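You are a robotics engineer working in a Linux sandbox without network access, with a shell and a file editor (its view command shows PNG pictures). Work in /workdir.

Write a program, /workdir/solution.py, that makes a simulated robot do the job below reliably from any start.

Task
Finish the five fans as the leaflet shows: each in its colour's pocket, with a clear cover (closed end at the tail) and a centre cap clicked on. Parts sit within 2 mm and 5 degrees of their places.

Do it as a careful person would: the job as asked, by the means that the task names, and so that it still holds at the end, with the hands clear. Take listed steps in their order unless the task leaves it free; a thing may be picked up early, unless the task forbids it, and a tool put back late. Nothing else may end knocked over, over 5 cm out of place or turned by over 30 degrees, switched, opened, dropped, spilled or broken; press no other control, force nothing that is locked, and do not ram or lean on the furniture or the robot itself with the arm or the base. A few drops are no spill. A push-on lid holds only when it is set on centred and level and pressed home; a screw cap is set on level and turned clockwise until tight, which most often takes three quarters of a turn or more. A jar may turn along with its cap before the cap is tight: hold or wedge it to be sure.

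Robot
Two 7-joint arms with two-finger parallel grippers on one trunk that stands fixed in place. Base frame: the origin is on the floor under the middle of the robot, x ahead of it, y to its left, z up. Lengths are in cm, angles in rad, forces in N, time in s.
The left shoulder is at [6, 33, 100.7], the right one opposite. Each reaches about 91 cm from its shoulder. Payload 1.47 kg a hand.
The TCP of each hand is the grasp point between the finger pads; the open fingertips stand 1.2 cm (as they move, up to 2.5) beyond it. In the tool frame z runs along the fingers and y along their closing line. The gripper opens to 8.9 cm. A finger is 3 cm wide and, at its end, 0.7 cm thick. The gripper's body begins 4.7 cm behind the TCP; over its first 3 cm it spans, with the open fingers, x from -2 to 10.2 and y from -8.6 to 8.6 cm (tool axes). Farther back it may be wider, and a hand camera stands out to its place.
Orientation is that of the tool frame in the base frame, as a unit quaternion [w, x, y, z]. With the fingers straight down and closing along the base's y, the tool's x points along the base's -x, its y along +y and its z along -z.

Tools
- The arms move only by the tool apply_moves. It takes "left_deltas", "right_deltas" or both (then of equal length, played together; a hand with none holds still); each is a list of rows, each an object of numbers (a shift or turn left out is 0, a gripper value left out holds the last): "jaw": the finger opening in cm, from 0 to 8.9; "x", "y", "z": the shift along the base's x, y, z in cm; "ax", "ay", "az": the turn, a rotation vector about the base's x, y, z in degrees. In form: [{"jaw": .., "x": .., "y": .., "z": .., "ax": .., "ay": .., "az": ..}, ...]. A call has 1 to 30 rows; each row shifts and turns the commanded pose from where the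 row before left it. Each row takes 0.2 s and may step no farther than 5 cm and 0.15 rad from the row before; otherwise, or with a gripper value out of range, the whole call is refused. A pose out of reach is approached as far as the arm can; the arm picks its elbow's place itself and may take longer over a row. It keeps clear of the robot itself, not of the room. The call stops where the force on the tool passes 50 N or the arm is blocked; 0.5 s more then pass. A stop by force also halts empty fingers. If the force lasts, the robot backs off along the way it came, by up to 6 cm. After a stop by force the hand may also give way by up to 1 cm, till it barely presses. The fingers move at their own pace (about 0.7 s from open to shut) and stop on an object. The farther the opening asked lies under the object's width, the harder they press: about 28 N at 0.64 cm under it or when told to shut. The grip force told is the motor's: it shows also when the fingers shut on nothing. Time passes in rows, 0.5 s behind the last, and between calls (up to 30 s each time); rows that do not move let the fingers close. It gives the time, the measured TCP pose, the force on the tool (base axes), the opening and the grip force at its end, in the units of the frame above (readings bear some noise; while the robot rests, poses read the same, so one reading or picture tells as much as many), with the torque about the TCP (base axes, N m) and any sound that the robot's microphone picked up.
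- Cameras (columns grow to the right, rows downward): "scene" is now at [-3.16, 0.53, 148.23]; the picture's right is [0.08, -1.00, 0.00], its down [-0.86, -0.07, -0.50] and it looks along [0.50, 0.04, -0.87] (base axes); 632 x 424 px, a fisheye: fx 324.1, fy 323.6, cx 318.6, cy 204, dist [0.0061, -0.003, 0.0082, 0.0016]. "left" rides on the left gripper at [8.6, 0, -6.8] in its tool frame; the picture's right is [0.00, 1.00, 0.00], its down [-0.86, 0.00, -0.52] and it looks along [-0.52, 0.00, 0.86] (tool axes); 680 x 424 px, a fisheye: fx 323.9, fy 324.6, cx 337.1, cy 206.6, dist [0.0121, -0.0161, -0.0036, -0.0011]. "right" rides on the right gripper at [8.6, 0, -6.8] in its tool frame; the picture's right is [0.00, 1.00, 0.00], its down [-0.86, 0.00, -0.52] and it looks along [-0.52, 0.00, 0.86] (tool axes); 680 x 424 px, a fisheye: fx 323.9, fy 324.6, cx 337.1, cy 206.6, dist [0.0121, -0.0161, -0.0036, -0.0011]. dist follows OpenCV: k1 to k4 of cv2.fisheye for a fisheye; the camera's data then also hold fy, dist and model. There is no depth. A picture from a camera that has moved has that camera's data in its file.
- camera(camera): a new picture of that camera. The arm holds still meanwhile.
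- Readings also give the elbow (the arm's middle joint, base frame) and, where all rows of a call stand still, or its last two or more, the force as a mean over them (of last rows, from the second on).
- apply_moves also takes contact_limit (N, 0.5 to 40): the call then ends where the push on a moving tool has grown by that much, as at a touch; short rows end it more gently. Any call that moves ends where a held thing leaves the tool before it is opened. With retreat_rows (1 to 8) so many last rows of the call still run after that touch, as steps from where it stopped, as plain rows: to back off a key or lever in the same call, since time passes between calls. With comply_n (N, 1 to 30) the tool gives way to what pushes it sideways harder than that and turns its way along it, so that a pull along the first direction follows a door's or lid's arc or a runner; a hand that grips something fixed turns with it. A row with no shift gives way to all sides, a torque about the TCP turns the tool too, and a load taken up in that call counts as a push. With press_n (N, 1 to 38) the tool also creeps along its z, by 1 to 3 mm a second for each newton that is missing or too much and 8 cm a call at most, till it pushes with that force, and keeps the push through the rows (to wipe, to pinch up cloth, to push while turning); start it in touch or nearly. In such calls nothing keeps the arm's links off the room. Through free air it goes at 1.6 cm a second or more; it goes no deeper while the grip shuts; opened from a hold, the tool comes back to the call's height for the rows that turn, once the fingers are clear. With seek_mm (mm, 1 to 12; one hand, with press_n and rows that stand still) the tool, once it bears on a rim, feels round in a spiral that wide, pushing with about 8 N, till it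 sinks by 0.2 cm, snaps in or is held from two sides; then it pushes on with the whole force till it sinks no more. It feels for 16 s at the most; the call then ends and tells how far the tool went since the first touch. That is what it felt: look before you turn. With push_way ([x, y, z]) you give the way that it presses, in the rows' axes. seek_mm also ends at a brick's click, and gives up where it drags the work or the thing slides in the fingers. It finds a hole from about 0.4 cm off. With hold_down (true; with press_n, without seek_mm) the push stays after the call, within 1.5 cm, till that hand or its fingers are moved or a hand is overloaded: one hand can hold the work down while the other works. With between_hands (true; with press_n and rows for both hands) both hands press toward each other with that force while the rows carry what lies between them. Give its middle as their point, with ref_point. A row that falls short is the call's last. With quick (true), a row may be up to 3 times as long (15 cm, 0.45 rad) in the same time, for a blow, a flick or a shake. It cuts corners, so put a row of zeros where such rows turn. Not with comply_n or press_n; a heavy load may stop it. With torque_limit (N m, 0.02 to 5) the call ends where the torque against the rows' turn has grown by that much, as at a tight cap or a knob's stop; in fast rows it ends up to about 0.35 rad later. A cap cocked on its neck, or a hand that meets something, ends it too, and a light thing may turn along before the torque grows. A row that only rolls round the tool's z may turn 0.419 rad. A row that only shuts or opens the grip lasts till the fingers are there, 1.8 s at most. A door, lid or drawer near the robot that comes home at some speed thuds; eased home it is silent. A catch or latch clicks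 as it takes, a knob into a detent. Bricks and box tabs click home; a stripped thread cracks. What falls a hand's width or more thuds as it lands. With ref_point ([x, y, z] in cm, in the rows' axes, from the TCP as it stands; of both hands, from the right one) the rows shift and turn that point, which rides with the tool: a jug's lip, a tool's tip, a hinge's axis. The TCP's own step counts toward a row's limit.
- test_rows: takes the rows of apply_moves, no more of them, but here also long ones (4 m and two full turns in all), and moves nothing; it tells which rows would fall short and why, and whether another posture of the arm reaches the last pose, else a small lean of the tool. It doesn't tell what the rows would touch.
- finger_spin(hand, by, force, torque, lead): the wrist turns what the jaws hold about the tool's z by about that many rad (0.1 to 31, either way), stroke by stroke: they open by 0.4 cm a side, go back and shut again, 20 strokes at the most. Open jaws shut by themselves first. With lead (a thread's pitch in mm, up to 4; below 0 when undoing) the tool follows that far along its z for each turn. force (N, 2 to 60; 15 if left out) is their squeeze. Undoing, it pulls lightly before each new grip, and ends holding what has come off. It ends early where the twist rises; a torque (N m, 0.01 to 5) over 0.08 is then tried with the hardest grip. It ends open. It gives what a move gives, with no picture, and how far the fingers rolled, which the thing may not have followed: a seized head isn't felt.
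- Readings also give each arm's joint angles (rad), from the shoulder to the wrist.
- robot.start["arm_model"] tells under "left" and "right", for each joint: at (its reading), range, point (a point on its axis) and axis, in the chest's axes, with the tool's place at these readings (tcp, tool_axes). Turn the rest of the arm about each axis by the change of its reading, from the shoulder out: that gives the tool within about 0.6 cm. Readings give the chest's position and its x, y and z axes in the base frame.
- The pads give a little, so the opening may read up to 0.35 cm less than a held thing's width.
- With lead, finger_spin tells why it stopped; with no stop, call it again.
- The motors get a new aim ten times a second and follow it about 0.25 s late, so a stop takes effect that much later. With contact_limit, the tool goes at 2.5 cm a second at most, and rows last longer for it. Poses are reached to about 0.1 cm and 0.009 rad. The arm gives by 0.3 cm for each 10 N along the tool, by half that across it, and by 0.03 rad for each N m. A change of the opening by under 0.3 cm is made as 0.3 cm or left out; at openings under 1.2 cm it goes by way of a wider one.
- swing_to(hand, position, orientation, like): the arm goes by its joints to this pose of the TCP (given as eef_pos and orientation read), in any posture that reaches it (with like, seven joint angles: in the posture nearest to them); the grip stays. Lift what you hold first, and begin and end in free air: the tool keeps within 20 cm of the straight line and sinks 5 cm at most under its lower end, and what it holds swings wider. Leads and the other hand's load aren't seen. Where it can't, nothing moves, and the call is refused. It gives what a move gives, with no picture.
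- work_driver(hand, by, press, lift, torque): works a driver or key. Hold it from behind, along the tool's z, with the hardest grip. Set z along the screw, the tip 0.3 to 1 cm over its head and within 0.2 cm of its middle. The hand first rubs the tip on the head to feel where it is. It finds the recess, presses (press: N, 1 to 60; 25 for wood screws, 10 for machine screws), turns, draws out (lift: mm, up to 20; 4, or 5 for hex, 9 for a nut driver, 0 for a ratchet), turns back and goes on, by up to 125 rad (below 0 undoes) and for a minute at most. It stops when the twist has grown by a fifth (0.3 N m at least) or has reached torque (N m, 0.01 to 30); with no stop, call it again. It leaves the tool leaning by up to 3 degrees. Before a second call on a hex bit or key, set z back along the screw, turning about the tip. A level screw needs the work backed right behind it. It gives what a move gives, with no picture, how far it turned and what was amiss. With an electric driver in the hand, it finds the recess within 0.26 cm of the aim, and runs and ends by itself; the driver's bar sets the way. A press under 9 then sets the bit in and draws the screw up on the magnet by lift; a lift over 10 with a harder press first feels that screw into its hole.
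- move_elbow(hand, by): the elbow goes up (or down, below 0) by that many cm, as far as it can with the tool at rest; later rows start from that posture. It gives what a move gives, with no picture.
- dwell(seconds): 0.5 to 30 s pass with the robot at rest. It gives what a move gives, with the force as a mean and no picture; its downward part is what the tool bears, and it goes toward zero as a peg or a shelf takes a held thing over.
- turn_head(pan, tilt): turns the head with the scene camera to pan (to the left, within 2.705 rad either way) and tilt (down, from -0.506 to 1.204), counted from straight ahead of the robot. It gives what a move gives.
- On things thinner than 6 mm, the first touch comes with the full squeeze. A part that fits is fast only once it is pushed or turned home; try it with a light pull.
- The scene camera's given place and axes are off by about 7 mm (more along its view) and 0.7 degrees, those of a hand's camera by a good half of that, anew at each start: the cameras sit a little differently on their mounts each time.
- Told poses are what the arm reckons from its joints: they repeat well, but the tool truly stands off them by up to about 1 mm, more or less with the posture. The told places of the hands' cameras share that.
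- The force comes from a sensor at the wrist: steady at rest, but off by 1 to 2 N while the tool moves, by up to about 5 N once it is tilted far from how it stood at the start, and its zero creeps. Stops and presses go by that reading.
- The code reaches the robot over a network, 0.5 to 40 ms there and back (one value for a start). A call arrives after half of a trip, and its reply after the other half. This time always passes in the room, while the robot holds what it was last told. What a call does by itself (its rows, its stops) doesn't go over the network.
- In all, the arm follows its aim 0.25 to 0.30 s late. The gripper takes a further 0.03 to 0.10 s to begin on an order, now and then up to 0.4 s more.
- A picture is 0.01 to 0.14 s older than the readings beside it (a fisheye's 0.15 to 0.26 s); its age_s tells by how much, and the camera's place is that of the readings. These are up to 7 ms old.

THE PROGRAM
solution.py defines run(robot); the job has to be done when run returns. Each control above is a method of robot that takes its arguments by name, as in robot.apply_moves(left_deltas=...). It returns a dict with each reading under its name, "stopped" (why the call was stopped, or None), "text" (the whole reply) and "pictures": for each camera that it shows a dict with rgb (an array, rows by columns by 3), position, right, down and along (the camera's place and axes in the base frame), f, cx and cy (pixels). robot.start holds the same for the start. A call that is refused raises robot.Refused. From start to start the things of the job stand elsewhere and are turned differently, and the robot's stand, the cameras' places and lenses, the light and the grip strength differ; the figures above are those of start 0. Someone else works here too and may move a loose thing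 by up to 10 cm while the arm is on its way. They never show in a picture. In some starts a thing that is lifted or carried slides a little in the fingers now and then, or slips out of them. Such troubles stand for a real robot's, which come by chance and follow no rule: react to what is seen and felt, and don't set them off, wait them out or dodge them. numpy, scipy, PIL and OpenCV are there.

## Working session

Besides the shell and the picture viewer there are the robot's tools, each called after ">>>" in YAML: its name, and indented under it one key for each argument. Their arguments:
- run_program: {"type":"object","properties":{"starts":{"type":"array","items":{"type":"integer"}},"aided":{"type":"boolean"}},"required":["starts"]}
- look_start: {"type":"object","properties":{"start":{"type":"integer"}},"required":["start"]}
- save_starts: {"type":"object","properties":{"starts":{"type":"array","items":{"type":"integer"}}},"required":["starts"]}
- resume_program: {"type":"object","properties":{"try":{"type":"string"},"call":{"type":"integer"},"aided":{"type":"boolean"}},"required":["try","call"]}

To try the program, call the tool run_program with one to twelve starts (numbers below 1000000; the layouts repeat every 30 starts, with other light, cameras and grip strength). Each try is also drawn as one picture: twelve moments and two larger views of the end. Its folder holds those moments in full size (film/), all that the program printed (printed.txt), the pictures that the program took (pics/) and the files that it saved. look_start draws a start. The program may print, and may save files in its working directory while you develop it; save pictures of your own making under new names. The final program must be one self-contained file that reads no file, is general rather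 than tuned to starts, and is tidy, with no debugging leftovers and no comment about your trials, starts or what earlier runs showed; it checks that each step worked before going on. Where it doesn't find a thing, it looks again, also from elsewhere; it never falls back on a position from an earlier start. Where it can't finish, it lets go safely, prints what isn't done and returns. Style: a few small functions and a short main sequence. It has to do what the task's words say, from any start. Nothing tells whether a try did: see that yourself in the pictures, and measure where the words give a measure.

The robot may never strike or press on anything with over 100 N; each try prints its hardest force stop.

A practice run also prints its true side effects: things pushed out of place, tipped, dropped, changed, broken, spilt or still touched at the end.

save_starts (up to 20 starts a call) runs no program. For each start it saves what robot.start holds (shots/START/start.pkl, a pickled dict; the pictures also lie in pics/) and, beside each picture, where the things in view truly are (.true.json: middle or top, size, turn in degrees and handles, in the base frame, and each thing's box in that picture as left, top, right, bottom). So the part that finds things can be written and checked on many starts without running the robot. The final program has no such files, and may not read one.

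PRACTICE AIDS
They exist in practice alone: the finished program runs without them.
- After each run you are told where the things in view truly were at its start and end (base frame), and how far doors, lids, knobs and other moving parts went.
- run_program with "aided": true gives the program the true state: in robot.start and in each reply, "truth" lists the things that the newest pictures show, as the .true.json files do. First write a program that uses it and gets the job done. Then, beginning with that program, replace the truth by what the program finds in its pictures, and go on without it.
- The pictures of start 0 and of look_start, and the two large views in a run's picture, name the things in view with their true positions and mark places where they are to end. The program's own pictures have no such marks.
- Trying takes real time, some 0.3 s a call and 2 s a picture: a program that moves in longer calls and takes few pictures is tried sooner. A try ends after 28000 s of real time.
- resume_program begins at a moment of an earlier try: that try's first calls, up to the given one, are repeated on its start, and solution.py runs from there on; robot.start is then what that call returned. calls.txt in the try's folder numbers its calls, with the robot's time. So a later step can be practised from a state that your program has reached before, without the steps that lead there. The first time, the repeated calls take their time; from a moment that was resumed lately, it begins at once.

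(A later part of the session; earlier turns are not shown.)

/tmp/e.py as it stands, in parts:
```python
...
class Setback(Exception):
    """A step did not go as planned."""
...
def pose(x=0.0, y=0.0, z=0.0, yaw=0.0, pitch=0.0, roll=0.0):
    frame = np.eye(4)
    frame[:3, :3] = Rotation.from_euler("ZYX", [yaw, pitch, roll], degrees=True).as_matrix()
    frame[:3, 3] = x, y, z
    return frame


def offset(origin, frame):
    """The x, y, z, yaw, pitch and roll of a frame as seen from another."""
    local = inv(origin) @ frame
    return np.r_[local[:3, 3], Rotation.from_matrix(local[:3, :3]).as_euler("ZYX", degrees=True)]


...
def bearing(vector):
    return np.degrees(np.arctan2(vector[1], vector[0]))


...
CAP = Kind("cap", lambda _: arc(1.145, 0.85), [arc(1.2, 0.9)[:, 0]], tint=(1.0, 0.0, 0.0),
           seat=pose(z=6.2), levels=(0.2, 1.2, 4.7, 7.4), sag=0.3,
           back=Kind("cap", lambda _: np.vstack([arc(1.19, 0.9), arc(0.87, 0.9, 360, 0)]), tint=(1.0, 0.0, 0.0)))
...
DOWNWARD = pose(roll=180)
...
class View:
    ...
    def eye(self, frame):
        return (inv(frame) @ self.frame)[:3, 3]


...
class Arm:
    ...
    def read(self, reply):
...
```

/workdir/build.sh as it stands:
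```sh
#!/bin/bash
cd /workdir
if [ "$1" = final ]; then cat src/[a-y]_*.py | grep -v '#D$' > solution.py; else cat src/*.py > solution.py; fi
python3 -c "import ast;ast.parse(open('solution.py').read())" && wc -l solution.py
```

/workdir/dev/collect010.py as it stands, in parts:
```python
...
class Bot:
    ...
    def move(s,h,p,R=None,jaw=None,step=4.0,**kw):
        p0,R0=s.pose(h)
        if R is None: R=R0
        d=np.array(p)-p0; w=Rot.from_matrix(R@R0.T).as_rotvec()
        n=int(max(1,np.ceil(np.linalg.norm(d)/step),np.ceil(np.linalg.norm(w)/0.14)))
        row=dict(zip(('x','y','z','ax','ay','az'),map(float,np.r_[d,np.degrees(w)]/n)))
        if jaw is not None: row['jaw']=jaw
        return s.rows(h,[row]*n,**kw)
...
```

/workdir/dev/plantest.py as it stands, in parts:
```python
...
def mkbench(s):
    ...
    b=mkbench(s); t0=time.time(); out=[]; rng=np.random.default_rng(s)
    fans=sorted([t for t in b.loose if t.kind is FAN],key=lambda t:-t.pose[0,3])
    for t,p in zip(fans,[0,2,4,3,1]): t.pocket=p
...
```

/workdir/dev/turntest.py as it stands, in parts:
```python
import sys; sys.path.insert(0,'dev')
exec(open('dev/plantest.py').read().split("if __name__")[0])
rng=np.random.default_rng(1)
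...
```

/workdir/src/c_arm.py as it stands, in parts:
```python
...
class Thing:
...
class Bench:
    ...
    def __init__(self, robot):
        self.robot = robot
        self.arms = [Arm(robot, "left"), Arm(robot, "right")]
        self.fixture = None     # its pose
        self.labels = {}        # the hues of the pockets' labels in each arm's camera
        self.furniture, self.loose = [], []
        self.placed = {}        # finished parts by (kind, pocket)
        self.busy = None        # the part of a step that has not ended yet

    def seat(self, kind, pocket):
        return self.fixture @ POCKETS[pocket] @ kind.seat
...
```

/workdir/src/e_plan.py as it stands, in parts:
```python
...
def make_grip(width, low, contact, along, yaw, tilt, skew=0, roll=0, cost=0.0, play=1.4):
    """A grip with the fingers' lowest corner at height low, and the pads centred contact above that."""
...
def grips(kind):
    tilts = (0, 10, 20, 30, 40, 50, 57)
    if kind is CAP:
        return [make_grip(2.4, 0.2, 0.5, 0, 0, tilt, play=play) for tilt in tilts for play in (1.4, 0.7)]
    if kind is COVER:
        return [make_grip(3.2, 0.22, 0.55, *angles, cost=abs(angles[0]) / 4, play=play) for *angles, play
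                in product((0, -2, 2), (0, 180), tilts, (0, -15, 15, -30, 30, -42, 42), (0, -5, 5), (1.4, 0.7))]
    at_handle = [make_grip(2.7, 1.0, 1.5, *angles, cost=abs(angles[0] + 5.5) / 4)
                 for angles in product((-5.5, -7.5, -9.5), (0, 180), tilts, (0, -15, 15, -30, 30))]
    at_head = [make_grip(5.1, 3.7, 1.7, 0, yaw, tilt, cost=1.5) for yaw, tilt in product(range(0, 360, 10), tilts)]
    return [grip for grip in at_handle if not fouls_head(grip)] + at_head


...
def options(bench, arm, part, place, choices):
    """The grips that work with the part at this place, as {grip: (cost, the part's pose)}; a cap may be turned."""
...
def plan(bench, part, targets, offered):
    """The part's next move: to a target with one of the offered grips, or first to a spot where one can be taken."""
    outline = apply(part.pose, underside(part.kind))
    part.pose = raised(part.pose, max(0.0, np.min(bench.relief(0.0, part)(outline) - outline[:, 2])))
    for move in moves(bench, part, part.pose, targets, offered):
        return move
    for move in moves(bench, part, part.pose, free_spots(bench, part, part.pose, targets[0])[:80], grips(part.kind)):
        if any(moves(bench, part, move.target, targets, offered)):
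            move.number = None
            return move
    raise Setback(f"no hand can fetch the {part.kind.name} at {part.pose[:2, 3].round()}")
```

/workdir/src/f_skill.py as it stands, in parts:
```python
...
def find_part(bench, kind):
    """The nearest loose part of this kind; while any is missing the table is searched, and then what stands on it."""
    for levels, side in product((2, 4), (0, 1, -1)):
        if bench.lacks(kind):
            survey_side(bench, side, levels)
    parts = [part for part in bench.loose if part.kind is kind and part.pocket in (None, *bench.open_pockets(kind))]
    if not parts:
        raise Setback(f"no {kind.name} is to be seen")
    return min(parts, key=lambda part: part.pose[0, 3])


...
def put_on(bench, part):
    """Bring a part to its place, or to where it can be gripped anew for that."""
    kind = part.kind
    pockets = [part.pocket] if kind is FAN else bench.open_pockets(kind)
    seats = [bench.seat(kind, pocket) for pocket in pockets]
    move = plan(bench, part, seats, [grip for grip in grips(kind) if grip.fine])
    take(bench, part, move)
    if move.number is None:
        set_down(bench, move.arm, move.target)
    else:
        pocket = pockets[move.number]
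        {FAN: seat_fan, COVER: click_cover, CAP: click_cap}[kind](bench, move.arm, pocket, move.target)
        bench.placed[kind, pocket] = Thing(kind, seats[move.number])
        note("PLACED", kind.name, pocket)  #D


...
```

```bash
cd /workdir && python3 - <<'E'
s=open('dev/plantest.py').read()
s=s.replace("    fans=sorted(","    import os\n    if os.environ.get('NOISE'):\n        for t in b.loose: t.pose=t.pose@pose(*np.random.default_rng().normal(0,[.15,.15,.05,.7,.1,.1]))\n    fans=sorted(")
open('dev/plantest.py','w').write(s)
E
export OMP_NUM_THREADS=1 NOISE=1; (timeout 560 python3 dev/plantest.py $(seq 0 14) > /tmp/p1.txt & timeout 560 python3 dev/plantest.py $(seq 15 29) > /tmp/p2.txt; wait); cat /tmp/p1.txt /tmp/p2.txt | cut -c1-200
```

```text
0 [63.3  7. ] L1t10 L3t10 L4t-0 L2t10 L0t10 | R0t20 R1t10 R2t10 R3t10 R>t10 L4t10 | L0t10 R1t20 R2t10 R3t10 R4t30 | 4s
1 [63.3 12. ] L1t10 L3t10 L4t10 L2t10 L>t30H L0t10 | L0t10 R1t10 R2t10 R3t10 R>t30s-15 L4t10 | L0t10 R1t20 FAIL no hand can fetch the cap at [ 69. -32.] R2t10 R3t10 | 4s
2 [63.3 -3. ] R1t10 L3t10 L4t10 L2t10 L0t10 | L0t10 R1t10 R2t10 R3t10 R4t10 | R0t10 R1t10 R2t10 R3t10 R4t20 | 3s
3 [68.3  2. ] L1t10 L3t10 L4t10 L>t10H L2t10 L0t10 | R0t20 R1t10 R2t10 R3t10 R>t50s-30 R4t10 | R0t30 R1t20 R2t10 R3t10 R4t20 | 4s
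4 [63.3  2. ] R1t10 L3t10 L4t10 L>t10H L2t10 L0t10 | L0t10 R1t10 R2t10 R3t10 R4t10 | L0t20 R1t10 R2t10 R3t10 R4t10 | 4s
5 [68.3  7. ] L1t10 L3t10 L4t10 L2t10 L0t20 | L0t-0 R1t10 R2t10 R3t10 R4t10 | L0t30 R1t30 R2t10 R3t10 R4t10 | 3s
6 [68.3 -3. ] L1t10 L3t10 L>t10H L4t20 L2t10 L>t20H L0t10 | R0t10 R1t10 R2t10 R3t10 R>t40 R4t10 | R0t20 R1t20 R2t10 R3t10 R4t10 | 4s
7 [68.3  2. ] L1t10 L3t10 L4t10 L2t10 L>t50s30 L0t10 | R0t10 R1t10 R2t10 R3t10 R>t50 R4t10 | L0t20 R1t20 R2t10 R3t10 R4t10 | 4s
8 [63.3 -8. ] R1t10 L3t10 L4t20 L2t10 L0t10 | R0t10 R1t10 R2t10 R3t10 R4t20 | R0t10 R1t10 R2t10 R3t10 R4t10 | 3s
9 [68.3  2. ] L1t10 L3t10 L4t10 L2t10 L0t10 | R0t20 R1t10 R2t10 R3t10 R4t10 | L0t10 R1t20 R2t10 R3t10 R4t10 | 3s
10 [68.3 -3. ] L1t10 L3t10 L4t20 L2t10 L>t40H L0t10 | R0t10 R1t10 R2t10 R3t10 R>t10s-15 R4t10 | R0t20 R1t10 R2t10 R3t10 R>t40 R4t10 | 5s
11 [68.3  2. ] L1t10 L3t10 L4t10 L>t10H L2t10 L0t10 | R0t20 R1t10 R2t10 R3t10 R>t20s-30 R4t10 | R0t30 R1t20 R2t10 R3t10 R>t57 R4t10 | 5s
12 [68.3  2. ] L1t10 L3t10 L4t10 L2t10 L>t40H L0t10 | R0t10 R1t10 R2t10 R3t10 R>t10s-15 R4t10 | L0t10 R1t20 R2t10 R3t10 R4t20 | 4s
13 [63.3 -3. ] L1t10 L3t10 L>t10 L4t10 L2t10 L>t20H L0t10 | R0t10 R1t10 R2t10 R3t10 R4t10 | R0t10 R1t20 R2t10 R3t10 R>t57 R4t10 | 6s
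14 [63.3  7. ] L1t10 L3t10 L4t10 L2t10 L0t10 | L0t-0 R1t10 R2t10 R3t10 R>t40s-15 R4t10 | L0t20 R1t10 R2t10 R3t10 R4t30 | 3s
15 [68.3  2. ] L1t10 L3t10 L4t10 L>t10H L2t10 L0t10 | R0t20 R1t10 R2t10 R3t10 R>t50 R4t10 | R0t30 R1t20 R2t10 R3t10 R4t10 | 4s
16 [68.3  2. ] L1t10 L3t10 L>t10H L4t10 L2t10 L>t20H L0t10 | R0t20 R1t10 R2t10 R3t10 R>t10r-5 R4t10 | R0t30 R1t20 R2t10 R3t10 R>t50 R4t10 | 5s
17 [68.3 -3. ] L1t10 L3t10 L4t20 L>t20H L2t10 L0t10 | R0t10 R1t10 R2t10 R3t10 R>t10r-5 R4t10 | R0t20 R1t10 R2t10 R3t10 R4t30 | 4s
18 [63.3  7. ] L1t10 L3t10 L>t10 L4t10 L2t10 L0t30 | L0t-0 R1t10 R2t10 R3t10 R>t10r5 L4t10 | L0t10 R1t20 R2t10 R3t10 R4t10 | 4s
19 [68.3  2. ] L1t10 L3t10 L>t10 L4t10 L2t10 L0t20 | R0t20 R1t10 R2t10 R3t10 | R0t30 R1t20 R2t10 R3t10 R4t20 | 3s
20 [68.3 12. ] L1t10 L3t10 L4t10 L2t10 L0t10 | L0t-0 R1t20 R2t10 R3t10 R>t10r-5 L4t10 | L0t10 R1t30 L2t20 R3t10 R4t20 | 4s
21 [63.3  7. ] L1t10 L3t10 L4t10 L2t10 L0t10 | R0t20 R1t10 R2t10 R3t10 R4t10 | L0t10 R1t20 R2t10 R3t10 R4t10 | 3s
22 [68.3  2. ] L1t10 L3t10 L4t10 L>t10H L2t10 L0t10 | R>t10 L0t10 R1t10 R2t10 R3t10 R>t10s15 R4t10 | L0t10 R1t20 R2t10 R3t10 R4t10 | 5s
23 [63.3 12. ] L1t10 L3t10 L4t10 L2t10 L0t10 | L0t10 R1t10 R2t10 R3t10 R4t30 | L0t10 R1t20 R2t10 R3t10 R4t30 | 4s
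24 [63.3  7. ] L1t10 L3t10 L4t10 L2t10 L0t10 | L0t10 R1t10 R2t10 R3t10 R4t10 | L0t10 R1t10 R2t10 R3t10 R4t20 | 4s
25 [68.3 12. ] L1t10 L3t10 L4t20 L2t10 L0t20 | L0t-0 R1t20 R2t10 R3t10 R>t10r-5 L4t10 | L0t10 L1t30 R2t20 R3t10 R4t10 | 4s
26 [63.3 -8. ] R1t10 L3t10 L4t20 L2t10 L>t30H L0t10 | R0t10 R1t10 R2t10 R3t10 R4t10 | R0t10 R1t10 R2t10 R3t10 R4t10 | 4s
27 [63.3  2. ] L1t10 L3t10 L4t-0 L2t10 L0t10 | R0t10 R1t10 R2t10 R3t10 R4t10 | R0t20 R1t10 R2t10 R3t10 R4t10 | 3s
28 [68.3  2. ] L1t10 L3t10 L4t10 L2t-0 L0t20 | L0t10 R1t10 R2t10 R3t10 R>t10r-5 R4t10 | L0t10 R1t20 R2t20 R3t10 R4t30 | 4s
29 [63.3  2. ] L1t10 L3t10 L4t10 L2t10 L0t10 | L0t10 R1t10 R2t10 R3t10 R4t10 | R0t30 R1t10 R2t10 R3t10 R4t30 | 3s
```

```bash
cd /workdir && python3 - <<'E'
def sub(f,a,b,n=1):
    s=open(f).read(); assert s.count(a)>=1,(f,a); open(f,'w').write(s.replace(a,b) if n==0 else s.replace(a,b,n))
e='src/e_plan.py'
sub(e,'''        return [make_grip(2.4, 0.2, 0.5, 0, 0, tilt, play=play) for tilt in tilts for play in (1.4, 0.7)]
''','''        return [make_grip(2.4, 0.2, 0.5, along, 0, tilt, cost=abs(along), play=play)
                for (along, tilt), play in product([*product([0], tilts), (0.9, 0), (-0.9, 0)], (1.4, 0.7))]
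''')
sub(e,'''    raise Setback(f"no hand can fetch''','''    bench.hemmed_in += 1
    raise Setback(f"no hand can fetch''')
sub('src/c_arm.py','''        self.busy = None        # the part of a step that has not ended yet
''','''        self.busy = None        # the part of a step that has not ended yet
        self.hemmed_in = 0      # how many parts could not be got at since the last one was placed
''')
f='src/f_skill.py'
sub(f,'''    return min(parts, key=lambda part: part.pose[0, 3])''','''    return sorted(parts, key=lambda part: part.pose[0, 3])[bench.hemmed_in % len(parts)]''')
sub(f,'''        bench.placed[kind, pocket] = Thing(kind, seats[move.number])
''','''        bench.placed[kind, pocket], bench.hemmed_in = Thing(kind, seats[move.number]), 0
''')
E
./build.sh; export OMP_NUM_THREADS=1 NOISE=1; (timeout 560 python3 dev/plantest.py 1 1 1 1 1 1 1 1 1 1 1 1 3 3 3 3 11 11 11 11 13 13 13 16 16 16 > /tmp/p1.txt & timeout 560 python3 dev/plantest.py 7 7 7 7 7 7 7 7 7 7 7 7 10 10 10 12 12 12 17 17 17 18 18 20 20 25 25 28 28 > /tmp/p2.txt; wait); cat /tmp/p1.txt /tmp/p2.txt | grep -E "FAIL|NOROUTE" | cut -c1-200; cat /tmp/p1.txt /tmp/p2.txt | wc -l
```

```text
1279 solution.py
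1 [63.3 12. ] L1t10 L3t10 L4t10 L2t10 L>t30H L0t10 | L0t10 R1t10 R2t10 R3t10 R>t30s-15 L4t10 | L0t10 R1t20 FAIL no hand can fetch the cap at [ 69. -31.] R2t10 R3t10 | 5s
1 [63.3 12. ] L1t10 L3t10 L4t10 L2t10 L>t30H L0t10 | L0t10 R1t10 R2t10 R3t10 R>t20s-30 L4t10 | L0t10 R1t20 FAIL no hand can fetch the cap at [ 69. -32.] R2t10 R3t10 | 5s
1 [63.3 12. ] L1t10 L3t10 L4t10 L2t10 L>t30H L0t10 | L0t10 R1t10 R2t10 R3t10 R>t30s-15 L4t10 | L0t10 R1t20 FAIL no hand can fetch the cap at [ 69. -32.] R2t10 R3t10 | 5s
1 [63.3 12. ] L1t10 L3t10 L4t10 L2t10 L>t30H L0t10 | L0t10 R1t10 R2t10 R3t10 R>t20s-30 L4t10 | L0t10 R1t20 FAIL no hand can fetch the cap at [ 69. -32.] R2t10 R3t10 | 5s
1 [63.3 12. ] L1t10 L3t10 L4t10 L2t10 L>t30H L0t10 | L0t10 R1t10 R2t10 R3t10 R>t40s-15 L4t10 | L0t10 R1t20 FAIL no hand can fetch the cap at [ 69. -31.] R2t10 R3t10 | 5s
55
```

```bash
cd /workdir && cat > /tmp/d1.py <<'E'
import sys; sys.path.insert(0,'dev')
exec(open('dev/plantest.py').read().split("if __name__")[0])
b=mkbench(1); print(offset(np.eye(4),b.furniture[3].pose))
for t in b.loose:
    if t.kind is CAP: print(offset(b.furniture[3].pose,t.pose)[:3], t.pose[:3,3])
b.loose=[t for t in b.loose if t.kind is CAP]
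p=min(b.loose,key=lambda t:norm(t.pose[:2,3]-[69,-32])); P=p.pose
for dy in np.arange(-.3,.5,.1):
    p.pose=pose(y=dy)@P
    o=options(b,b.arms[1],p,p.pose,grips(CAP)); print(round(dy,1),[(round(offset(np.eye(4),g.hold@DOWNWARD)[4]),round(g.opening,1),round(c,1),round(bearing(T[:,0]))) for g,(c,T) in o.items()])
E
python3 /tmp/d1.py; grep -E "PLAN cap|found.* cap" runs/023_start31/notes.txt | head -12 | cut -c1-150
```

```text
[ 69.23 -21.97  74.     2.14  -0.    -0.  ]
[-29.46  -0.22  -0.05] [ 39.8  -23.3   73.95]
[-16.94 -13.3   -0.05] [ 52.8  -35.9   73.95]
[-0.39 -9.62 -0.05] [ 69.2  -31.6   73.95]
[ 5.58 -5.14  0.35] [ 75.   -26.9   74.35]
[11.48 -5.16  0.35] [ 80.9  -26.7   74.35]
-0.3 [(-40, np.float64(3.1), np.float64(2.3), -90), (-30, np.float64(3.1), np.float64(3.0), -85), (-40, np.float64(3.8), np.float64(1.6), -90), (-30, np.float64(3.8), np.float64(2.3), -85)]
-0.2 [(-40, np.float64(3.1), np.float64(3.3), -90), (-30, np.float64(3.1), np.float64(3.0), -90), (-40, np.float64(3.8), np.float64(2.6), -90)]
-0.1 [(-40, np.float64(3.1), np.float64(3.3), -90), (-40, np.float64(3.8), np.float64(2.6), -90)]
0.0 [(-40, np.float64(3.1), np.float64(3.3), -90)]
0.1 []
0.2 []
0.3 []
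0.4 []
[63 74] found 1.00 cap [74.9, -26.89, 74.38, 0.08, -0.0, -0.0] true [0.1, -0.01, -0.03]
[63 74] found 1.00 cap [69.17, -31.51, 74.0, 0.08, 0.02, -0.01] true [0.03, -0.09, -0.05]
[63 74] found 1.00 cap [80.89, -26.68, 74.37, 0.07, -0.01, -0.0] true [0.01, -0.02, -0.02]
[63 74] found 1.00 cap [39.79, -23.26, 74.02, 0.02, 0.01, 0.0] true [0.01, -0.04, -0.07]
[63 74] found 1.00 cap [52.72, -35.81, 74.0, 0.04, 0.0, -0.01] true [0.08, -0.09, -0.05]
[423 568] found 1.00 cap [80.89, -26.66, 74.38, 0.1, -0.01, -0.01] true [0.01, -0.04, -0.03]
[512 690] PLAN cap 0 left [39.79, -23.26, 74.02, 0.02] -> [63.3, 27.02, 81.2, -0.12] [-0.34, 0.0, 2.97, 0.0, -10.0, -0.0]
[542 731] PLAN cap 1 right [52.72, -35.81, 74.0, -4.96] -> [63.28, 19.52, 81.2, 39.88] [-0.06, 0.0, 3.11, -0.0, -20.0, -0.0]
[573 772] PLAN cap 2 right [69.17, -31.51, 74.0, -84.92] -> [63.27, 12.02, 81.2, 9.88] [-0.06, 0.0, 3.11, -0.0, -20.0, -0.0]
[599 807] PLAN cap 3 right [74.9, -26.89, 74.38, -39.92] -> [63.25, 4.52, 81.2, -0.12] [-0.34, 0.0, 2.97, 0.0, -10.0, -0.0]
[629 842] found 0.92 cap [43.53, 4.19, 74.07, 0.15, 0.03, 0.0] 
[629 842] found 0.79 cap [68.99, -4.2, 74.42, 0.04, -7.26, -1.47] 
```

```bash
cd /workdir && ./build.sh
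```

```text
1279 solution.py
```

>>> run_program:
  starts: [62,64,65,66,68,69,72,74,75,77,78,79]
  aided: true

```text
start 62: the program ran to its end; ended at 746 s after 547 calls; force stops 0; side effects: none; picture: runs/027_start62/film.png
truly, at the start (base frame, cm): unfinished fan middle [75.9, 33.5, 77.4], turned -109.0 degrees; unfinished fan middle [40.5, 21.2, 77.4], turned -93.0 degrees; unfinished fan middle [65.0, 22.9, 77.4], turned -88.0 degrees; unfinished fan middle [42.7, 35.5, 77.4], turned -74.0 degrees; unfinished fan middle [61.7, 43.5, 77.4], turned -81.0 degrees; handle cover middle [32.3, -29.7, 74.6], turned -149.0 degrees; centre cap middle [37.0, -42.2, 74.4], turned 169.0 degrees; handle cover middle [55.3, -33.1, 75.0], turned -2.0 degrees; centre cap middle [43.6, -47.8, 74.4], turned 67.0 degrees; handle cover middle [61.3, -33.1, 75.0], turned 1.0 degrees; centre cap middle [61.3, -41.2, 74.8], turned -90.0 degrees; handle cover middle [67.3, -33.1, 75.0], turned -4.0 degrees; centre cap middle [67.3, -41.2, 74.8], turned -90.0 degrees; handle cover middle [73.3, -33.1, 75.0], turned 2.0 degrees; centre cap middle [82.6, -34.6, 74.4], turned -28.0 degrees; flat parts tray middle [61.3, -35.2, 74.4], turned -90.0 degrees
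truly, at the end (base frame, cm): unfinished fan middle [58.7, 12.0, 78.4], turned -90.0 degrees; unfinished fan middle [58.6, 4.5, 78.4], turned -90.0 degrees; unfinished fan middle [58.7, -3.0, 78.4], turned -90.0 degrees; unfinished fan middle [58.6, -10.5, 78.4], turned -90.0 degrees; unfinished fan middle [58.7, -18.0, 78.4], turned -90.0 degrees; handle cover middle [55.9, 12.0, 78.1], turned -90.0 degrees; handle cover middle [55.8, 4.5, 78.1], turned -90.0 degrees; centre cap middle [63.3, 4.5, 81.7], turned 86.0 degrees; handle cover middle [55.9, -3.0, 78.1], turned -90.0 degrees; centre cap middle [63.4, -3.0, 81.7], turned -43.0 degrees; handle cover middle [55.9, -10.5, 78.1], turned -90.0 degrees; centre cap middle [63.3, -10.4, 81.7], turned -45.0 degrees; handle cover middle [55.9, -18.0, 78.1], turned -90.0 degrees; centre cap middle [63.4, -18.0, 81.7], turned -15.0 degrees; guard badge middle [56.3, 61.0, 74.5], turned -90.0 degrees; rechargeable cell middle [51.4, 71.5, 75.8], turned 180.0 degrees

start 64: the program ran to its end; ended at 847 s after 599 calls; force stops 0; side effects: none; picture: runs/027_start64/film.png
truly, at the start (base frame, cm): unfinished fan middle [78.9, 44.3, 77.4], turned 38.0 degrees; unfinished fan middle [45.1, 24.5, 77.4], turned -67.0 degrees; unfinished fan middle [72.7, 27.8, 77.4], turned -95.0 degrees; unfinished fan middle [53.9, 38.2, 77.4], turned -95.0 degrees; unfinished fan middle [56.6, 46.6, 77.4], turned -87.0 degrees; handle cover middle [37.0, -15.9, 74.6], turned -43.0 degrees; centre cap middle [40.6, -35.3, 74.4], turned -62.0 degrees; handle cover middle [55.3, -28.1, 75.0], turned -2.0 degrees; centre cap middle [52.9, -36.4, 74.8], turned -145.0 degrees; handle cover middle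 [61.3, -28.1, 75.0], turned 1.0 degrees; centre cap middle [53.6, -43.5, 74.4], turned 72.0 degrees; handle cover middle [67.3, -28.1, 75.0], turned -4.0 degrees; centre cap middle [58.7, -49.7, 74.4], turned -38.0 degrees; handle cover middle [73.3, -28.1, 75.0], turned 2.0 degrees; centre cap middle [75.7, -45.3, 74.4], turned -100.0 degrees; flat parts tray middle [61.3, -30.2, 74.4], turned -90.0 degrees
truly, at the end (base frame, cm): unfinished fan middle [58.7, 17.0, 78.4], turned -91.0 degrees; unfinished fan middle [58.7, 9.5, 78.4], turned -90.0 degrees; unfinished fan middle [58.7, 2.0, 78.4], turned -90.0 degrees; unfinished fan middle [58.6, -5.5, 78.4], turned -90.0 degrees; unfinished fan middle [58.7, -13.0, 78.4], turned -89.0 degrees; handle cover middle [55.9, 17.0, 78.1], turned -90.0 degrees; centre cap middle [63.4, 16.9, 81.7], turned -6.0 degrees; handle cover middle [55.9, 9.5, 78.1], turned -90.0 degrees; handle cover middle [55.9, 2.0, 78.1], turned -90.0 degrees; centre cap middle [63.4, 2.1, 81.7], turned 83.0 degrees; handle cover middle [55.8, -5.5, 78.1], turned -89.0 degrees; centre cap middle [63.3, -5.5, 81.7], turned -32.0 degrees; handle cover middle [55.9, -13.0, 78.1], turned -89.0 degrees; centre cap middle [63.4, -12.9, 81.7], turned -100.0 degrees; push button middle [49.8, 66.0, 74.4], turned -90.0 degrees; guard badge middle [56.3, 66.0, 74.5], turned -90.0 degrees
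Setback: the fingers did not close on the cap.

start 65: the program ran to its end; ended at 819 s after 595 calls; force stops 0; side effects: none; picture: runs/027_start65/film.png
truly, at the start (base frame, cm): unfinished fan middle [78.0, 39.8, 77.4], turned -91.0 degrees; unfinished fan middle [52.8, 32.8, 77.4], turned -92.0 degrees; unfinished fan middle [76.6, 32.1, 77.4], turned -92.0 degrees; unfinished fan middle [53.7, 42.7, 77.4], turned -105.0 degrees; unfinished fan middle [82.3, 53.8, 77.4], turned -69.0 degrees; handle cover middle [48.1, -22.2, 75.0], turned 5.0 degrees; centre cap middle [55.8, -43.5, 74.4], turned -8.0 degrees; handle cover middle [54.1, -22.0, 75.0], turned 0.0 degrees; centre cap middle [47.9, -36.9, 74.4], turned 173.0 degrees; handle cover middle [60.1, -21.8, 75.0], turned 3.0 degrees; centre cap middle [55.7, -38.6, 74.4], turned 131.0 degrees; handle cover middle [66.1, -21.6, 75.0], turned -2.0 degrees; centre cap middle [66.0, -37.5, 74.4], turned -13.0 degrees; handle cover middle [72.1, -21.4, 75.0], turned 4.0 degrees; centre cap middle [74.8, -40.3, 74.4], turned 50.0 degrees; flat parts tray middle [60.2, -23.9, 74.4], turned -88.0 degrees
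truly, at the end (base frame, cm): unfinished fan middle [63.7, 22.0, 78.4], turned -90.0 degrees; unfinished fan middle [63.7, 14.5, 78.4], turned -90.0 degrees; unfinished fan middle [63.6, 7.0, 78.4], turned -90.0 degrees; unfinished fan middle [63.7, -0.5, 78.4], turned -89.0 degrees; unfinished fan middle [63.7, -8.0, 78.4], turned -90.0 degrees; handle cover middle [60.9, 22.0, 78.1], turned -90.0 degrees; handle cover middle [60.9, 14.5, 78.1], turned -90.0 degrees; centre cap middle [68.4, 22.0, 81.7], turned -137.0 degrees; handle cover middle [60.8, 7.0, 78.1], turned -90.0 degrees; handle cover middle [60.9, -0.5, 78.1], turned -90.0 degrees; handle cover middle [60.9, -8.0, 78.1], turned -90.0 degrees; centre cap middle [68.4, -8.0, 81.7], turned 53.0 degrees; push button middle [54.8, 71.0, 74.4], turned -90.0 degrees; guard badge middle [61.3, 71.0, 74.5], turned -90.0 degrees; rechargeable cell middle [56.4, 81.5, 75.8], turned 180.0 degrees
Setback: the fan is not where it should be.

start 66: the program ran to its end; ended at 913 s after 683 calls; force stops 0; side effects: none; picture: runs/027_start66/film.png
truly, at the start (base frame, cm): unfinished fan middle [88.1, 30.4, 77.4], turned 89.0 degrees; unfinished fan middle [58.9, 22.9, 77.4], turned -88.0 degrees; unfinished fan middle [75.6, 21.1, 77.4], turned -95.0 degrees; unfinished fan middle [57.3, 33.7, 77.4], turned -96.0 degrees; unfinished fan middle [78.2, 42.2, 77.4], turned 44.0 degrees; handle cover middle [53.6, -32.1, 75.0], turned 5.0 degrees; centre cap middle [53.8, -40.2, 74.8], turned -88.0 degrees; handle cover middle [59.5, -32.0, 75.0], turned 0.0 degrees; centre cap middle [59.4, -44.6, 74.4], turned -8.0 degrees; handle cover middle [65.5, -31.8, 75.0], turned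 3.0 degrees; centre cap middle [63.5, -49.0, 74.4], turned 108.0 degrees; handle cover middle [71.5, -31.6, 75.0], turned -2.0 degrees; centre cap middle [71.4, -50.0, 74.4], turned 160.0 degrees; handle cover middle [92.4, -39.4, 74.6], turned 105.0 degrees; centre cap middle [77.8, -39.5, 74.8], turned -88.0 degrees; flat parts tray middle [65.6, -33.9, 74.4], turned -88.0 degrees
truly, at the end (base frame, cm): unfinished fan middle [68.6, 12.0, 78.4], turned -90.0 degrees; unfinished fan middle [68.7, 4.5, 78.4], turned -90.0 degrees; unfinished fan middle [68.7, -3.0, 78.4], turned -90.0 degrees; unfinished fan middle [68.7, -10.5, 78.4], turned -89.0 degrees; unfinished fan middle [68.7, -18.0, 78.4], turned -89.0 degrees; handle cover middle [65.9, 4.5, 78.1], turned -90.0 degrees; centre cap middle [73.3, 12.0, 81.7], turned -178.0 degrees; handle cover middle [65.9, 12.0, 78.1], turned -90.0 degrees; handle cover middle [65.9, -3.0, 78.1], turned -90.0 degrees; handle cover middle [65.9, -10.5, 78.1], turned -89.0 degrees; centre cap middle [73.4, -10.4, 81.7], turned 161.0 degrees; handle cover middle [65.9, -18.0, 78.1], turned -89.0 degrees; centre cap middle [73.4, -18.0, 81.7], turned -41.0 degrees; rechargeable cell middle [61.4, 71.5, 75.8], turned 180.0 degrees; guard badge middle [66.3, 61.0, 74.5], turned -90.0 degrees; cell rest middle [63.8, 71.5, 74.9], turned -90.0 degrees
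Setback: the part slipped out of the fingers.
Setback: the cover does not lie down.

start 68: the program ran to its end; ended at 818 s after 581 calls; force stops 0; side effects: none; picture: runs/027_start68/film.png
truly, at the start (base frame, cm): unfinished fan middle [70.2, 26.3, 77.4], turned -91.0 degrees; unfinished fan middle [40.8, 13.7, 77.4], turned -60.0 degrees; unfinished fan middle [68.0, 17.9, 77.4], turned -93.0 degrees; unfinished fan middle [42.5, 31.4, 77.4], turned -114.0 degrees; unfinished fan middle [62.7, 37.6, 77.4], turned -127.0 degrees; handle cover middle [49.3, -38.1, 75.0], turned 3.0 degrees; centre cap middle [38.6, -52.3, 74.4], turned -177.0 degrees; handle cover middle [55.3, -38.1, 75.0], turned -2.0 degrees; centre cap middle [55.3, -46.2, 74.8], turned -90.0 degrees; handle cover middle [61.3, -38.1, 75.0], turned 1.0 degrees; centre cap middle [60.4, -47.2, 74.8], turned 131.0 degrees; handle cover middle [67.3, -38.1, 75.0], turned -4.0 degrees; centre cap middle [65.8, -46.5, 74.8], turned 109.0 degrees; handle cover middle [84.0, -36.2, 74.6], turned -71.0 degrees; centre cap middle [74.9, -40.2, 74.8], turned -70.0 degrees; flat parts tray middle [61.3, -40.2, 74.4], turned -90.0 degrees
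truly, at the end (base frame, cm): unfinished fan middle [58.7, 7.1, 78.4], turned -90.0 degrees; unfinished fan middle [58.7, -0.5, 78.4], turned -90.0 degrees; unfinished fan middle [58.6, -8.0, 78.4], turned -90.0 degrees; unfinished fan middle [58.7, -15.5, 78.4], turned -90.0 degrees; unfinished fan middle [58.7, -23.0, 78.4], turned -90.0 degrees; handle cover middle [55.9, 7.0, 78.1], turned -90.0 degrees; centre cap middle [63.4, 7.1, 81.7], turned -142.0 degrees; handle cover middle [55.9, -0.5, 78.1], turned -90.0 degrees; centre cap middle [63.4, -0.5, 81.7], turned -44.0 degrees; handle cover middle [55.8, -8.0, 78.1], turned -90.0 degrees; centre cap middle [63.3, -8.0, 81.7], turned -167.0 degrees; handle cover middle [55.9, -15.5, 78.1], turned -89.0 degrees; centre cap middle [63.4, -15.4, 81.7], turned 154.0 degrees; handle cover middle [55.9, -23.0, 78.1], turned -90.0 degrees; centre cap middle [63.4, -23.0, 81.7], turned -70.0 degrees; rechargeable cell middle [51.4, 66.5, 75.8], turned 180.0 degrees
Setback: the part slipped out of the fingers.

start 69: the program ran to its end; ended at 861 s after 622 calls; force stops 0; side effects: none; picture: runs/027_start69/film.png
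truly, at the start (base frame, cm): unfinished fan middle [82.6, 37.4, 77.4], turned -95.0 degrees; unfinished fan middle [47.3, 25.7, 77.4], turned -86.0 degrees; unfinished fan middle [76.9, 27.8, 77.4], turned -92.0 degrees; unfinished fan middle [62.3, 37.5, 77.4], turned -104.0 degrees; unfinished fan middle [76.1, 48.7, 77.4], turned -114.0 degrees; handle cover middle [51.2, -27.7, 75.0], turned 6.0 degrees; centre cap middle [39.5, -34.3, 74.4], turned 126.0 degrees; handle cover middle [57.1, -27.4, 75.0], turned 1.0 degrees; centre cap middle [54.4, -36.2, 74.8], turned -55.0 degrees; handle cover middle [63.1, -27.1, 75.0], turned 4.0 degrees; centre cap middle [65.7, -49.5, 74.4], turned 131.0 degrees; handle cover middle [69.1, -26.8, 75.0], turned -1.0 degrees; centre cap middle [75.0, -43.1, 74.4], turned -167.0 degrees; handle cover middle [75.1, -26.5, 75.0], turned 5.0 degrees; centre cap middle [74.1, -49.6, 74.4], turned -103.0 degrees; flat parts tray middle [63.2, -29.2, 74.4], turned -87.0 degrees
truly, at the end (base frame, cm): unfinished fan middle [63.7, 17.0, 78.4], turned -90.0 degrees; unfinished fan middle [63.7, 9.5, 78.4], turned -90.0 degrees; unfinished fan middle [63.6, 2.0, 78.4], turned -90.0 degrees; unfinished fan middle [63.7, -5.5, 78.4], turned -90.0 degrees; unfinished fan middle [63.7, -13.0, 78.4], turned -90.0 degrees; handle cover middle [60.9, 17.0, 78.1], turned -90.0 degrees; centre cap middle [68.4, 17.0, 81.7], turned -175.0 degrees; handle cover middle [60.9, 9.5, 78.1], turned -90.0 degrees; centre cap middle [68.4, 9.6, 81.7], turned 30.0 degrees; handle cover middle [60.9, 2.0, 78.1], turned -90.0 degrees; centre cap middle [68.3, 2.1, 81.7], turned 147.0 degrees; handle cover middle [60.9, -5.5, 78.1], turned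 -90.0 degrees; centre cap middle [68.4, -13.0, 81.7], turned -166.0 degrees; handle cover middle [60.9, -13.0, 78.1], turned -89.0 degrees; centre cap middle [68.4, -5.4, 81.7], turned -97.0 degrees; push button middle [54.8, 66.0, 74.4], turned -90.0 degrees
Setback: the part slipped out of the fingers.
Setback: the part slipped out of the fingers.
Setback: the part slipped out of the fingers.

start 72: the program ran to its end; ended at 794 s after 586 calls; force stops 0; side effects: none; picture: runs/027_start72/film.png
truly, at the start (base frame, cm): unfinished fan middle [94.5, 38.6, 77.4], turned 138.0 degrees; unfinished fan middle [48.5, 25.7, 77.4], turned -75.0 degrees; unfinished fan middle [71.1, 27.9, 77.4], turned -91.0 degrees; unfinished fan middle [62.2, 38.0, 77.4], turned 106.0 degrees; unfinished fan middle [55.5, 51.6, 77.4], turned -77.0 degrees; handle cover middle [54.3, -28.1, 75.0], turned 3.0 degrees; centre cap middle [35.6, -21.7, 74.4], turned -53.0 degrees; handle cover middle [60.3, -28.1, 75.0], turned -2.0 degrees; centre cap middle [68.5, -47.1, 74.4], turned 160.0 degrees; handle cover middle [66.3, -28.1, 75.0], turned 1.0 degrees; centre cap middle [76.7, -43.1, 74.4], turned 127.0 degrees; handle cover middle [72.3, -28.1, 75.0], turned -4.0 degrees; centre cap middle [74.4, -37.0, 74.8], turned 38.0 degrees; handle cover middle [78.3, -28.1, 75.0], turned 2.0 degrees; centre cap middle [83.7, -40.0, 74.4], turned 87.0 degrees
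truly, at the end (base frame, cm): unfinished fan middle [63.7, 17.0, 78.4], turned -90.0 degrees; unfinished fan middle [63.7, 9.5, 78.4], turned -90.0 degrees; unfinished fan middle [63.7, 2.0, 78.4], turned -90.0 degrees; unfinished fan middle [63.7, -5.5, 78.4], turned -90.0 degrees; unfinished fan middle [63.7, -13.0, 78.4], turned -90.0 degrees; handle cover middle [60.9, 17.0, 78.1], turned -90.0 degrees; centre cap middle [68.4, 17.0, 81.7], turned -54.0 degrees; handle cover middle [60.9, 9.5, 78.1], turned -90.0 degrees; handle cover middle [60.9, 2.0, 78.1], turned -90.0 degrees; centre cap middle [68.4, -5.5, 81.7], turned 127.0 degrees; handle cover middle [60.9, -5.5, 78.1], turned -90.0 degrees; centre cap middle [68.4, 2.1, 81.7], turned 118.0 degrees; handle cover middle [60.9, -13.0, 78.1], turned -89.0 degrees; centre cap middle [68.4, -13.0, 81.7], turned 107.0 degrees; push button middle [54.8, 66.0, 74.4], turned -90.0 degrees; guard badge middle [61.3, 66.0, 74.5], turned -90.0 degrees

start 74: the program ran to its end; ended at 779 s after 571 calls; force stops 0; side effects: none; picture: runs/027_start74/film.png
truly, at the start (base frame, cm): unfinished fan middle [76.7, 41.4, 77.4], turned -108.0 degrees; unfinished fan middle [49.4, 32.3, 77.4], turned -87.0 degrees; unfinished fan middle [71.6, 32.1, 77.4], turned -92.0 degrees; unfinished fan middle [47.2, 39.5, 77.4], turned -90.0 degrees; unfinished fan middle [49.8, 54.1, 77.4], turned -127.0 degrees; handle cover middle [49.3, -23.1, 75.0], turned 3.0 degrees; centre cap middle [42.9, -35.1, 74.4], turned 161.0 degrees; handle cover middle [55.3, -23.1, 75.0], turned -2.0 degrees; centre cap middle [53.8, -32.5, 74.8], turned 178.0 degrees; handle cover middle [61.3, -23.1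, 75.0], turned 1.0 degrees; centre cap middle [72.3, -40.4, 74.4], turned 23.0 degrees; handle cover middle [67.3, -23.1, 75.0], turned -4.0 degrees; centre cap middle [69.4, -30.9, 74.8], turned -86.0 degrees; handle cover middle [85.0, -21.9, 74.6], turned -13.0 degrees; centre cap middle [88.3, -30.4, 74.4], turned -37.0 degrees; flat parts tray middle [61.3, -25.2, 74.4], turned -90.0 degrees
truly, at the end (base frame, cm): unfinished fan middle [58.7, 22.0, 78.4], turned -90.0 degrees; unfinished fan middle [58.7, 14.5, 78.4], turned -90.0 degrees; unfinished fan middle [58.7, 7.0, 78.4], turned -90.0 degrees; unfinished fan middle [58.7, -0.5, 78.4], turned -89.0 degrees; unfinished fan middle [58.7, -8.0, 78.4], turned -89.0 degrees; handle cover middle [55.9, 22.0, 78.1], turned -90.0 degrees; centre cap middle [63.4, 22.0, 81.7], turned -179.0 degrees; handle cover middle [55.9, 14.5, 78.1], turned -90.0 degrees; handle cover middle [55.9, 7.0, 78.1], turned -90.0 degrees; centre cap middle [63.4, -0.4, 81.7], turned 23.0 degrees; handle cover middle [55.9, -0.5, 78.1], turned -89.0 degrees; centre cap middle [63.4, 7.0, 81.7], turned -56.0 degrees; handle cover middle [55.9, -8.0, 78.1], turned -89.0 degrees; centre cap middle [63.4, -7.9, 81.7], turned -9.0 degrees; push button middle [49.8, 71.0, 74.4], turned -90.0 degrees; guard badge middle [56.3, 71.0, 74.5], turned -90.0 degrees

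start 75: the program ran to its end; ended at 831 s after 594 calls; force stops 0; side effects: none; picture: runs/027_start75/film.png
truly, at the start (base frame, cm): unfinished fan middle [83.2, 38.8, 77.4], turned 64.0 degrees; unfinished fan middle [55.4, 27.8, 77.4], turned -93.0 degrees; unfinished fan middle [78.6, 29.1, 77.4], turned -90.0 degrees; unfinished fan middle [64.2, 39.1, 77.4], turned -61.0 degrees; unfinished fan middle [66.9, 49.6, 77.4], turned 86.0 degrees; handle cover middle [54.3, -28.1, 75.0], turned 3.0 degrees; centre cap middle [42.6, -41.8, 74.4], turned -79.0 degrees; handle cover middle [60.3, -28.1, 75.0], turned -2.0 degrees; centre cap middle [58.7, -45.5, 74.4], turned -126.0 degrees; handle cover middle [66.4, -27.2, 75.0], turned 4.0 degrees; centre cap middle [66.3, -36.2, 74.8], turned -90.0 degrees; handle cover middle [74.9, -27.8, 75.0], turned -93.0 degrees; centre cap middle [64.0, -43.5, 74.4], turned 170.0 degrees; handle cover middle [87.7, -27.5, 74.6], turned -38.0 degrees; centre cap middle [78.6, -46.7, 74.4], turned -130.0 degrees; flat parts tray middle [66.3, -30.2, 74.4], turned -90.0 degrees
truly, at the end (base frame, cm): unfinished fan middle [63.7, 17.0, 78.4], turned -90.0 degrees; unfinished fan middle [63.7, 9.5, 78.4], turned -90.0 degrees; unfinished fan middle [63.7, 2.0, 78.4], turned -90.0 degrees; unfinished fan middle [63.7, -5.5, 78.4], turned -90.0 degrees; unfinished fan middle [63.7, -13.0, 78.4], turned -90.0 degrees; handle cover middle [60.9, 17.0, 78.1], turned -90.0 degrees; centre cap middle [68.4, 17.1, 81.7], turned 176.0 degrees; handle cover middle [60.9, 9.5, 78.1], turned -90.0 degrees; handle cover middle [60.9, 2.0, 78.1], turned -90.0 degrees; centre cap middle [68.4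, -5.5, 81.7], turned -45.0 degrees; handle cover middle [60.9, -5.5, 78.1], turned -90.0 degrees; handle cover middle [60.9, -13.0, 78.1], turned -90.0 degrees; centre cap middle [68.4, -13.0, 81.7], turned -124.0 degrees; guard badge middle [61.3, 66.0, 74.5], turned -90.0 degrees; rechargeable cell middle [56.4, 76.5, 75.8], turned 180.0 degrees; cell rest middle [58.8, 76.5, 74.9], turned -90.0 degrees

start 77: the program ran to its end; ended at 791 s after 595 calls; force stops 0; side effects: none; picture: runs/027_start77/film.png
truly, at the start (base frame, cm): unfinished fan middle [87.3, 34.6, 77.4], turned 61.0 degrees; unfinished fan middle [52.4, 21.6, 77.4], turned -87.0 degrees; unfinished fan middle [81.8, 23.4, 77.4], turned -94.0 degrees; unfinished fan middle [61.6, 30.4, 77.4], turned -89.0 degrees; unfinished fan middle [59.6, 41.3, 77.4], turned -115.0 degrees; handle cover middle [43.5, -24.7, 74.6], turned 126.0 degrees; centre cap middle [43.7, -39.4, 74.4], turned 65.0 degrees; handle cover middle [58.9, -31.4, 75.0], turned 33.0 degrees; centre cap middle [64.5, -48.3, 74.4], turned -121.0 degrees; handle cover middle [66.3, -33.1, 75.0], turned 1.0 degrees; centre cap middle [64.0, -41.4, 74.8], turned -105.0 degrees; handle cover middle [72.3, -33.1, 75.0], turned -4.0 degrees; centre cap middle [71.6, -42.1, 74.8], turned -163.0 degrees; handle cover middle [78.3, -33.1, 75.0], turned 2.0 degrees; centre cap middle [88.7, -42.5, 74.4], turned -103.0 degrees
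truly, at the end (base frame, cm): unfinished fan middle [63.7, 12.0, 78.4], turned -90.0 degrees; unfinished fan middle [63.7, 4.5, 78.4], turned -90.0 degrees; unfinished fan middle [63.7, -3.0, 78.4], turned -90.0 degrees; unfinished fan middle [63.7, -10.5, 78.4], turned -90.0 degrees; unfinished fan middle [63.7, -18.0, 78.4], turned -90.0 degrees; handle cover middle [60.9, 12.0, 78.1], turned -90.0 degrees; centre cap middle [68.4, 12.1, 81.7], turned 110.0 degrees; handle cover middle [60.9, 4.5, 78.1], turned -90.0 degrees; centre cap middle [68.4, -3.1, 81.7], turned -120.0 degrees; handle cover middle [60.9, -3.0, 78.1], turned -90.0 degrees; handle cover middle [60.9, -10.5, 78.1], turned -91.0 degrees; centre cap middle [68.4, -10.5, 81.7], turned -98.0 degrees; handle cover middle [60.9, -18.0, 78.1], turned -90.0 degrees; centre cap middle [68.4, -18.0, 81.7], turned -83.0 degrees; guard badge middle [61.3, 61.0, 74.5], turned -90.0 degrees; rechargeable cell middle [56.4, 71.5, 75.8], turned 180.0 degrees

start 78: the program ran to its end; ended at 1356 s after 1007 calls; force stops 0; side effects: none; picture: runs/027_start78/film.png
truly, at the start (base frame, cm): unfinished fan middle [72.4, 42.7, 77.4], turned -92.0 degrees; unfinished fan middle [52.3, 32.7, 77.4], turned -93.0 degrees; unfinished fan middle [74.7, 30.5, 77.4], turned -104.0 degrees; unfinished fan middle [48.8, 41.6, 77.4], turned -97.0 degrees; unfinished fan middle [75.0, 53.9, 77.4], turned 83.0 degrees; handle cover middle [46.3, -22.7, 75.0], turned 5.0 degrees; centre cap middle [29.9, -25.5, 74.4], turned -174.0 degrees; handle cover middle [52.3, -22.5, 75.0], turned 0.0 degrees; centre cap middle [61.9, -43.3, 74.4], turned -60.0 degrees; handle cover middle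 [58.3, -22.3, 75.0], turned 3.0 degrees; centre cap middle [57.2, -35.0, 74.4], turned 160.0 degrees; handle cover middle [64.3, -22.0, 75.0], turned -2.0 degrees; centre cap middle [62.1, -30.8, 74.8], turned 3.0 degrees; handle cover middle [71.4, -19.8, 75.0], turned -177.0 degrees; centre cap middle [67.8, -42.3, 74.4], turned -133.0 degrees; flat parts tray middle [58.3, -24.3, 74.4], turned -88.0 degrees
truly, at the end (base frame, cm): unfinished fan middle [58.7, 22.0, 78.4], turned -90.0 degrees; unfinished fan middle [58.7, 14.5, 78.4], turned -90.0 degrees; unfinished fan middle [58.7, 7.0, 78.4], turned -90.0 degrees; unfinished fan middle [58.7, -0.5, 78.4], turned -90.0 degrees; unfinished fan middle [58.7, -8.0, 78.4], turned -91.0 degrees; handle cover middle [55.9, 22.0, 78.1], turned -90.0 degrees; centre cap middle [63.4, 22.0, 81.7], turned -174.0 degrees; handle cover middle [55.9, 14.5, 78.1], turned -90.0 degrees; centre cap middle [63.4, 7.0, 81.7], turned -54.0 degrees; handle cover middle [55.9, 7.0, 78.1], turned -90.0 degrees; handle cover middle [55.9, -0.5, 78.1], turned -90.0 degrees; centre cap middle [63.4, -0.5, 81.7], turned 58.0 degrees; handle cover middle [55.9, -8.0, 78.1], turned -91.0 degrees; centre cap middle [63.4, -8.1, 81.7], turned -133.0 degrees; push button middle [49.8, 71.0, 74.4], turned -90.0 degrees; guard badge middle [56.3, 71.0, 74.5], turned -90.0 degrees
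Setback: the part slipped out of the fingers.
Setback: the cover is not where it should be.

start 79: the program ran to its end; ended at 2953 s after 2326 calls; force stops 0; side effects: none; picture: runs/027_start79/film.png
truly, at the start (base frame, cm): unfinished fan middle [83.1, 35.7, 77.4], turned -82.0 degrees; unfinished fan middle [54.6, 26.0, 77.4], turned -74.0 degrees; unfinished fan middle [75.4, 27.0, 77.4], turned 92.0 degrees; unfinished fan middle [52.6, 35.2, 77.4], turned -88.0 degrees; unfinished fan middle [73.3, 47.3, 77.4], turned -83.0 degrees; handle cover middle [54.3, -28.1, 75.0], turned 3.0 degrees; centre cap middle [59.0, -48.2, 74.4], turned 67.0 degrees; handle cover middle [60.3, -28.1, 75.0], turned -2.0 degrees; centre cap middle [60.3, -36.2, 74.8], turned -90.0 degrees; handle cover middle [66.3, -28.1, 75.0], turned 1.0 degrees; centre cap middle [64.3, -41.5, 74.4], turned -117.0 degrees; handle cover middle [72.3, -28.1, 75.0], turned -4.0 degrees; centre cap middle [74.4, -47.2, 74.4], turned -69.0 degrees; handle cover middle [91.8, -28.1, 74.6], turned -14.0 degrees; centre cap middle [78.6, -40.7, 74.4], turned -1.0 degrees
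truly, at the end (base frame, cm): unfinished fan middle [63.7, 17.0, 78.4], turned -90.0 degrees; unfinished fan middle [63.7, 9.5, 78.4], turned -90.0 degrees; unfinished fan middle [63.7, 2.0, 78.4], turned -90.0 degrees; unfinished fan middle [63.7, -5.5, 78.4], turned -89.0 degrees; unfinished fan middle [63.7, -13.1, 78.4], turned -90.0 degrees; handle cover middle [60.9, 17.0, 78.1], turned -90.0 degrees; handle cover middle [60.9, 9.5, 78.1], turned -90.0 degrees; centre cap middle [68.4, 9.5, 81.7], turned -24.0 degrees; handle cover middle [60.9, 2.0, 78.1], turned -90.0 degrees; centre cap middle [68.4, 2.0, 81.7], turned -7.0 degrees; handle cover middle [60.9, -5.5, 78.1], turned -89.0 degrees; centre cap middle [68.4, -5.4, 81.7], turned -69.0 degrees; handle cover middle [60.9, -13.1, 78.1], turned -90.0 degrees; centre cap middle [78.6, -40.7, 74.4], turned -1.0 degrees; push button middle [54.8, 66.0, 74.4], turned -90.0 degrees; guard badge middle [61.3, 66.0, 74.5], turned -90.0 degrees
Setback: the part slipped out of the fingers.
Setback: the cover is not where it should be.
Setback: no hand can fetch the cap at [ 98. -36.].
Setback: no hand can fetch the cap at [ 98. -37.].
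Setback: no cap is to be seen.
Setback: no cap is to be seen.
Setback: no cap is to be seen.
Setback: no cap is to be seen.
Setback: no cap is to be seen.
Setback: no cap is to be seen.
Setback: no cap is to be seen.
Setback: no cap is to be seen.
Setback: no cap is to be seen.
Setback: no cap is to be seen.
Not finished: 0 fans, 0 covers, 1 caps are not in place.
```

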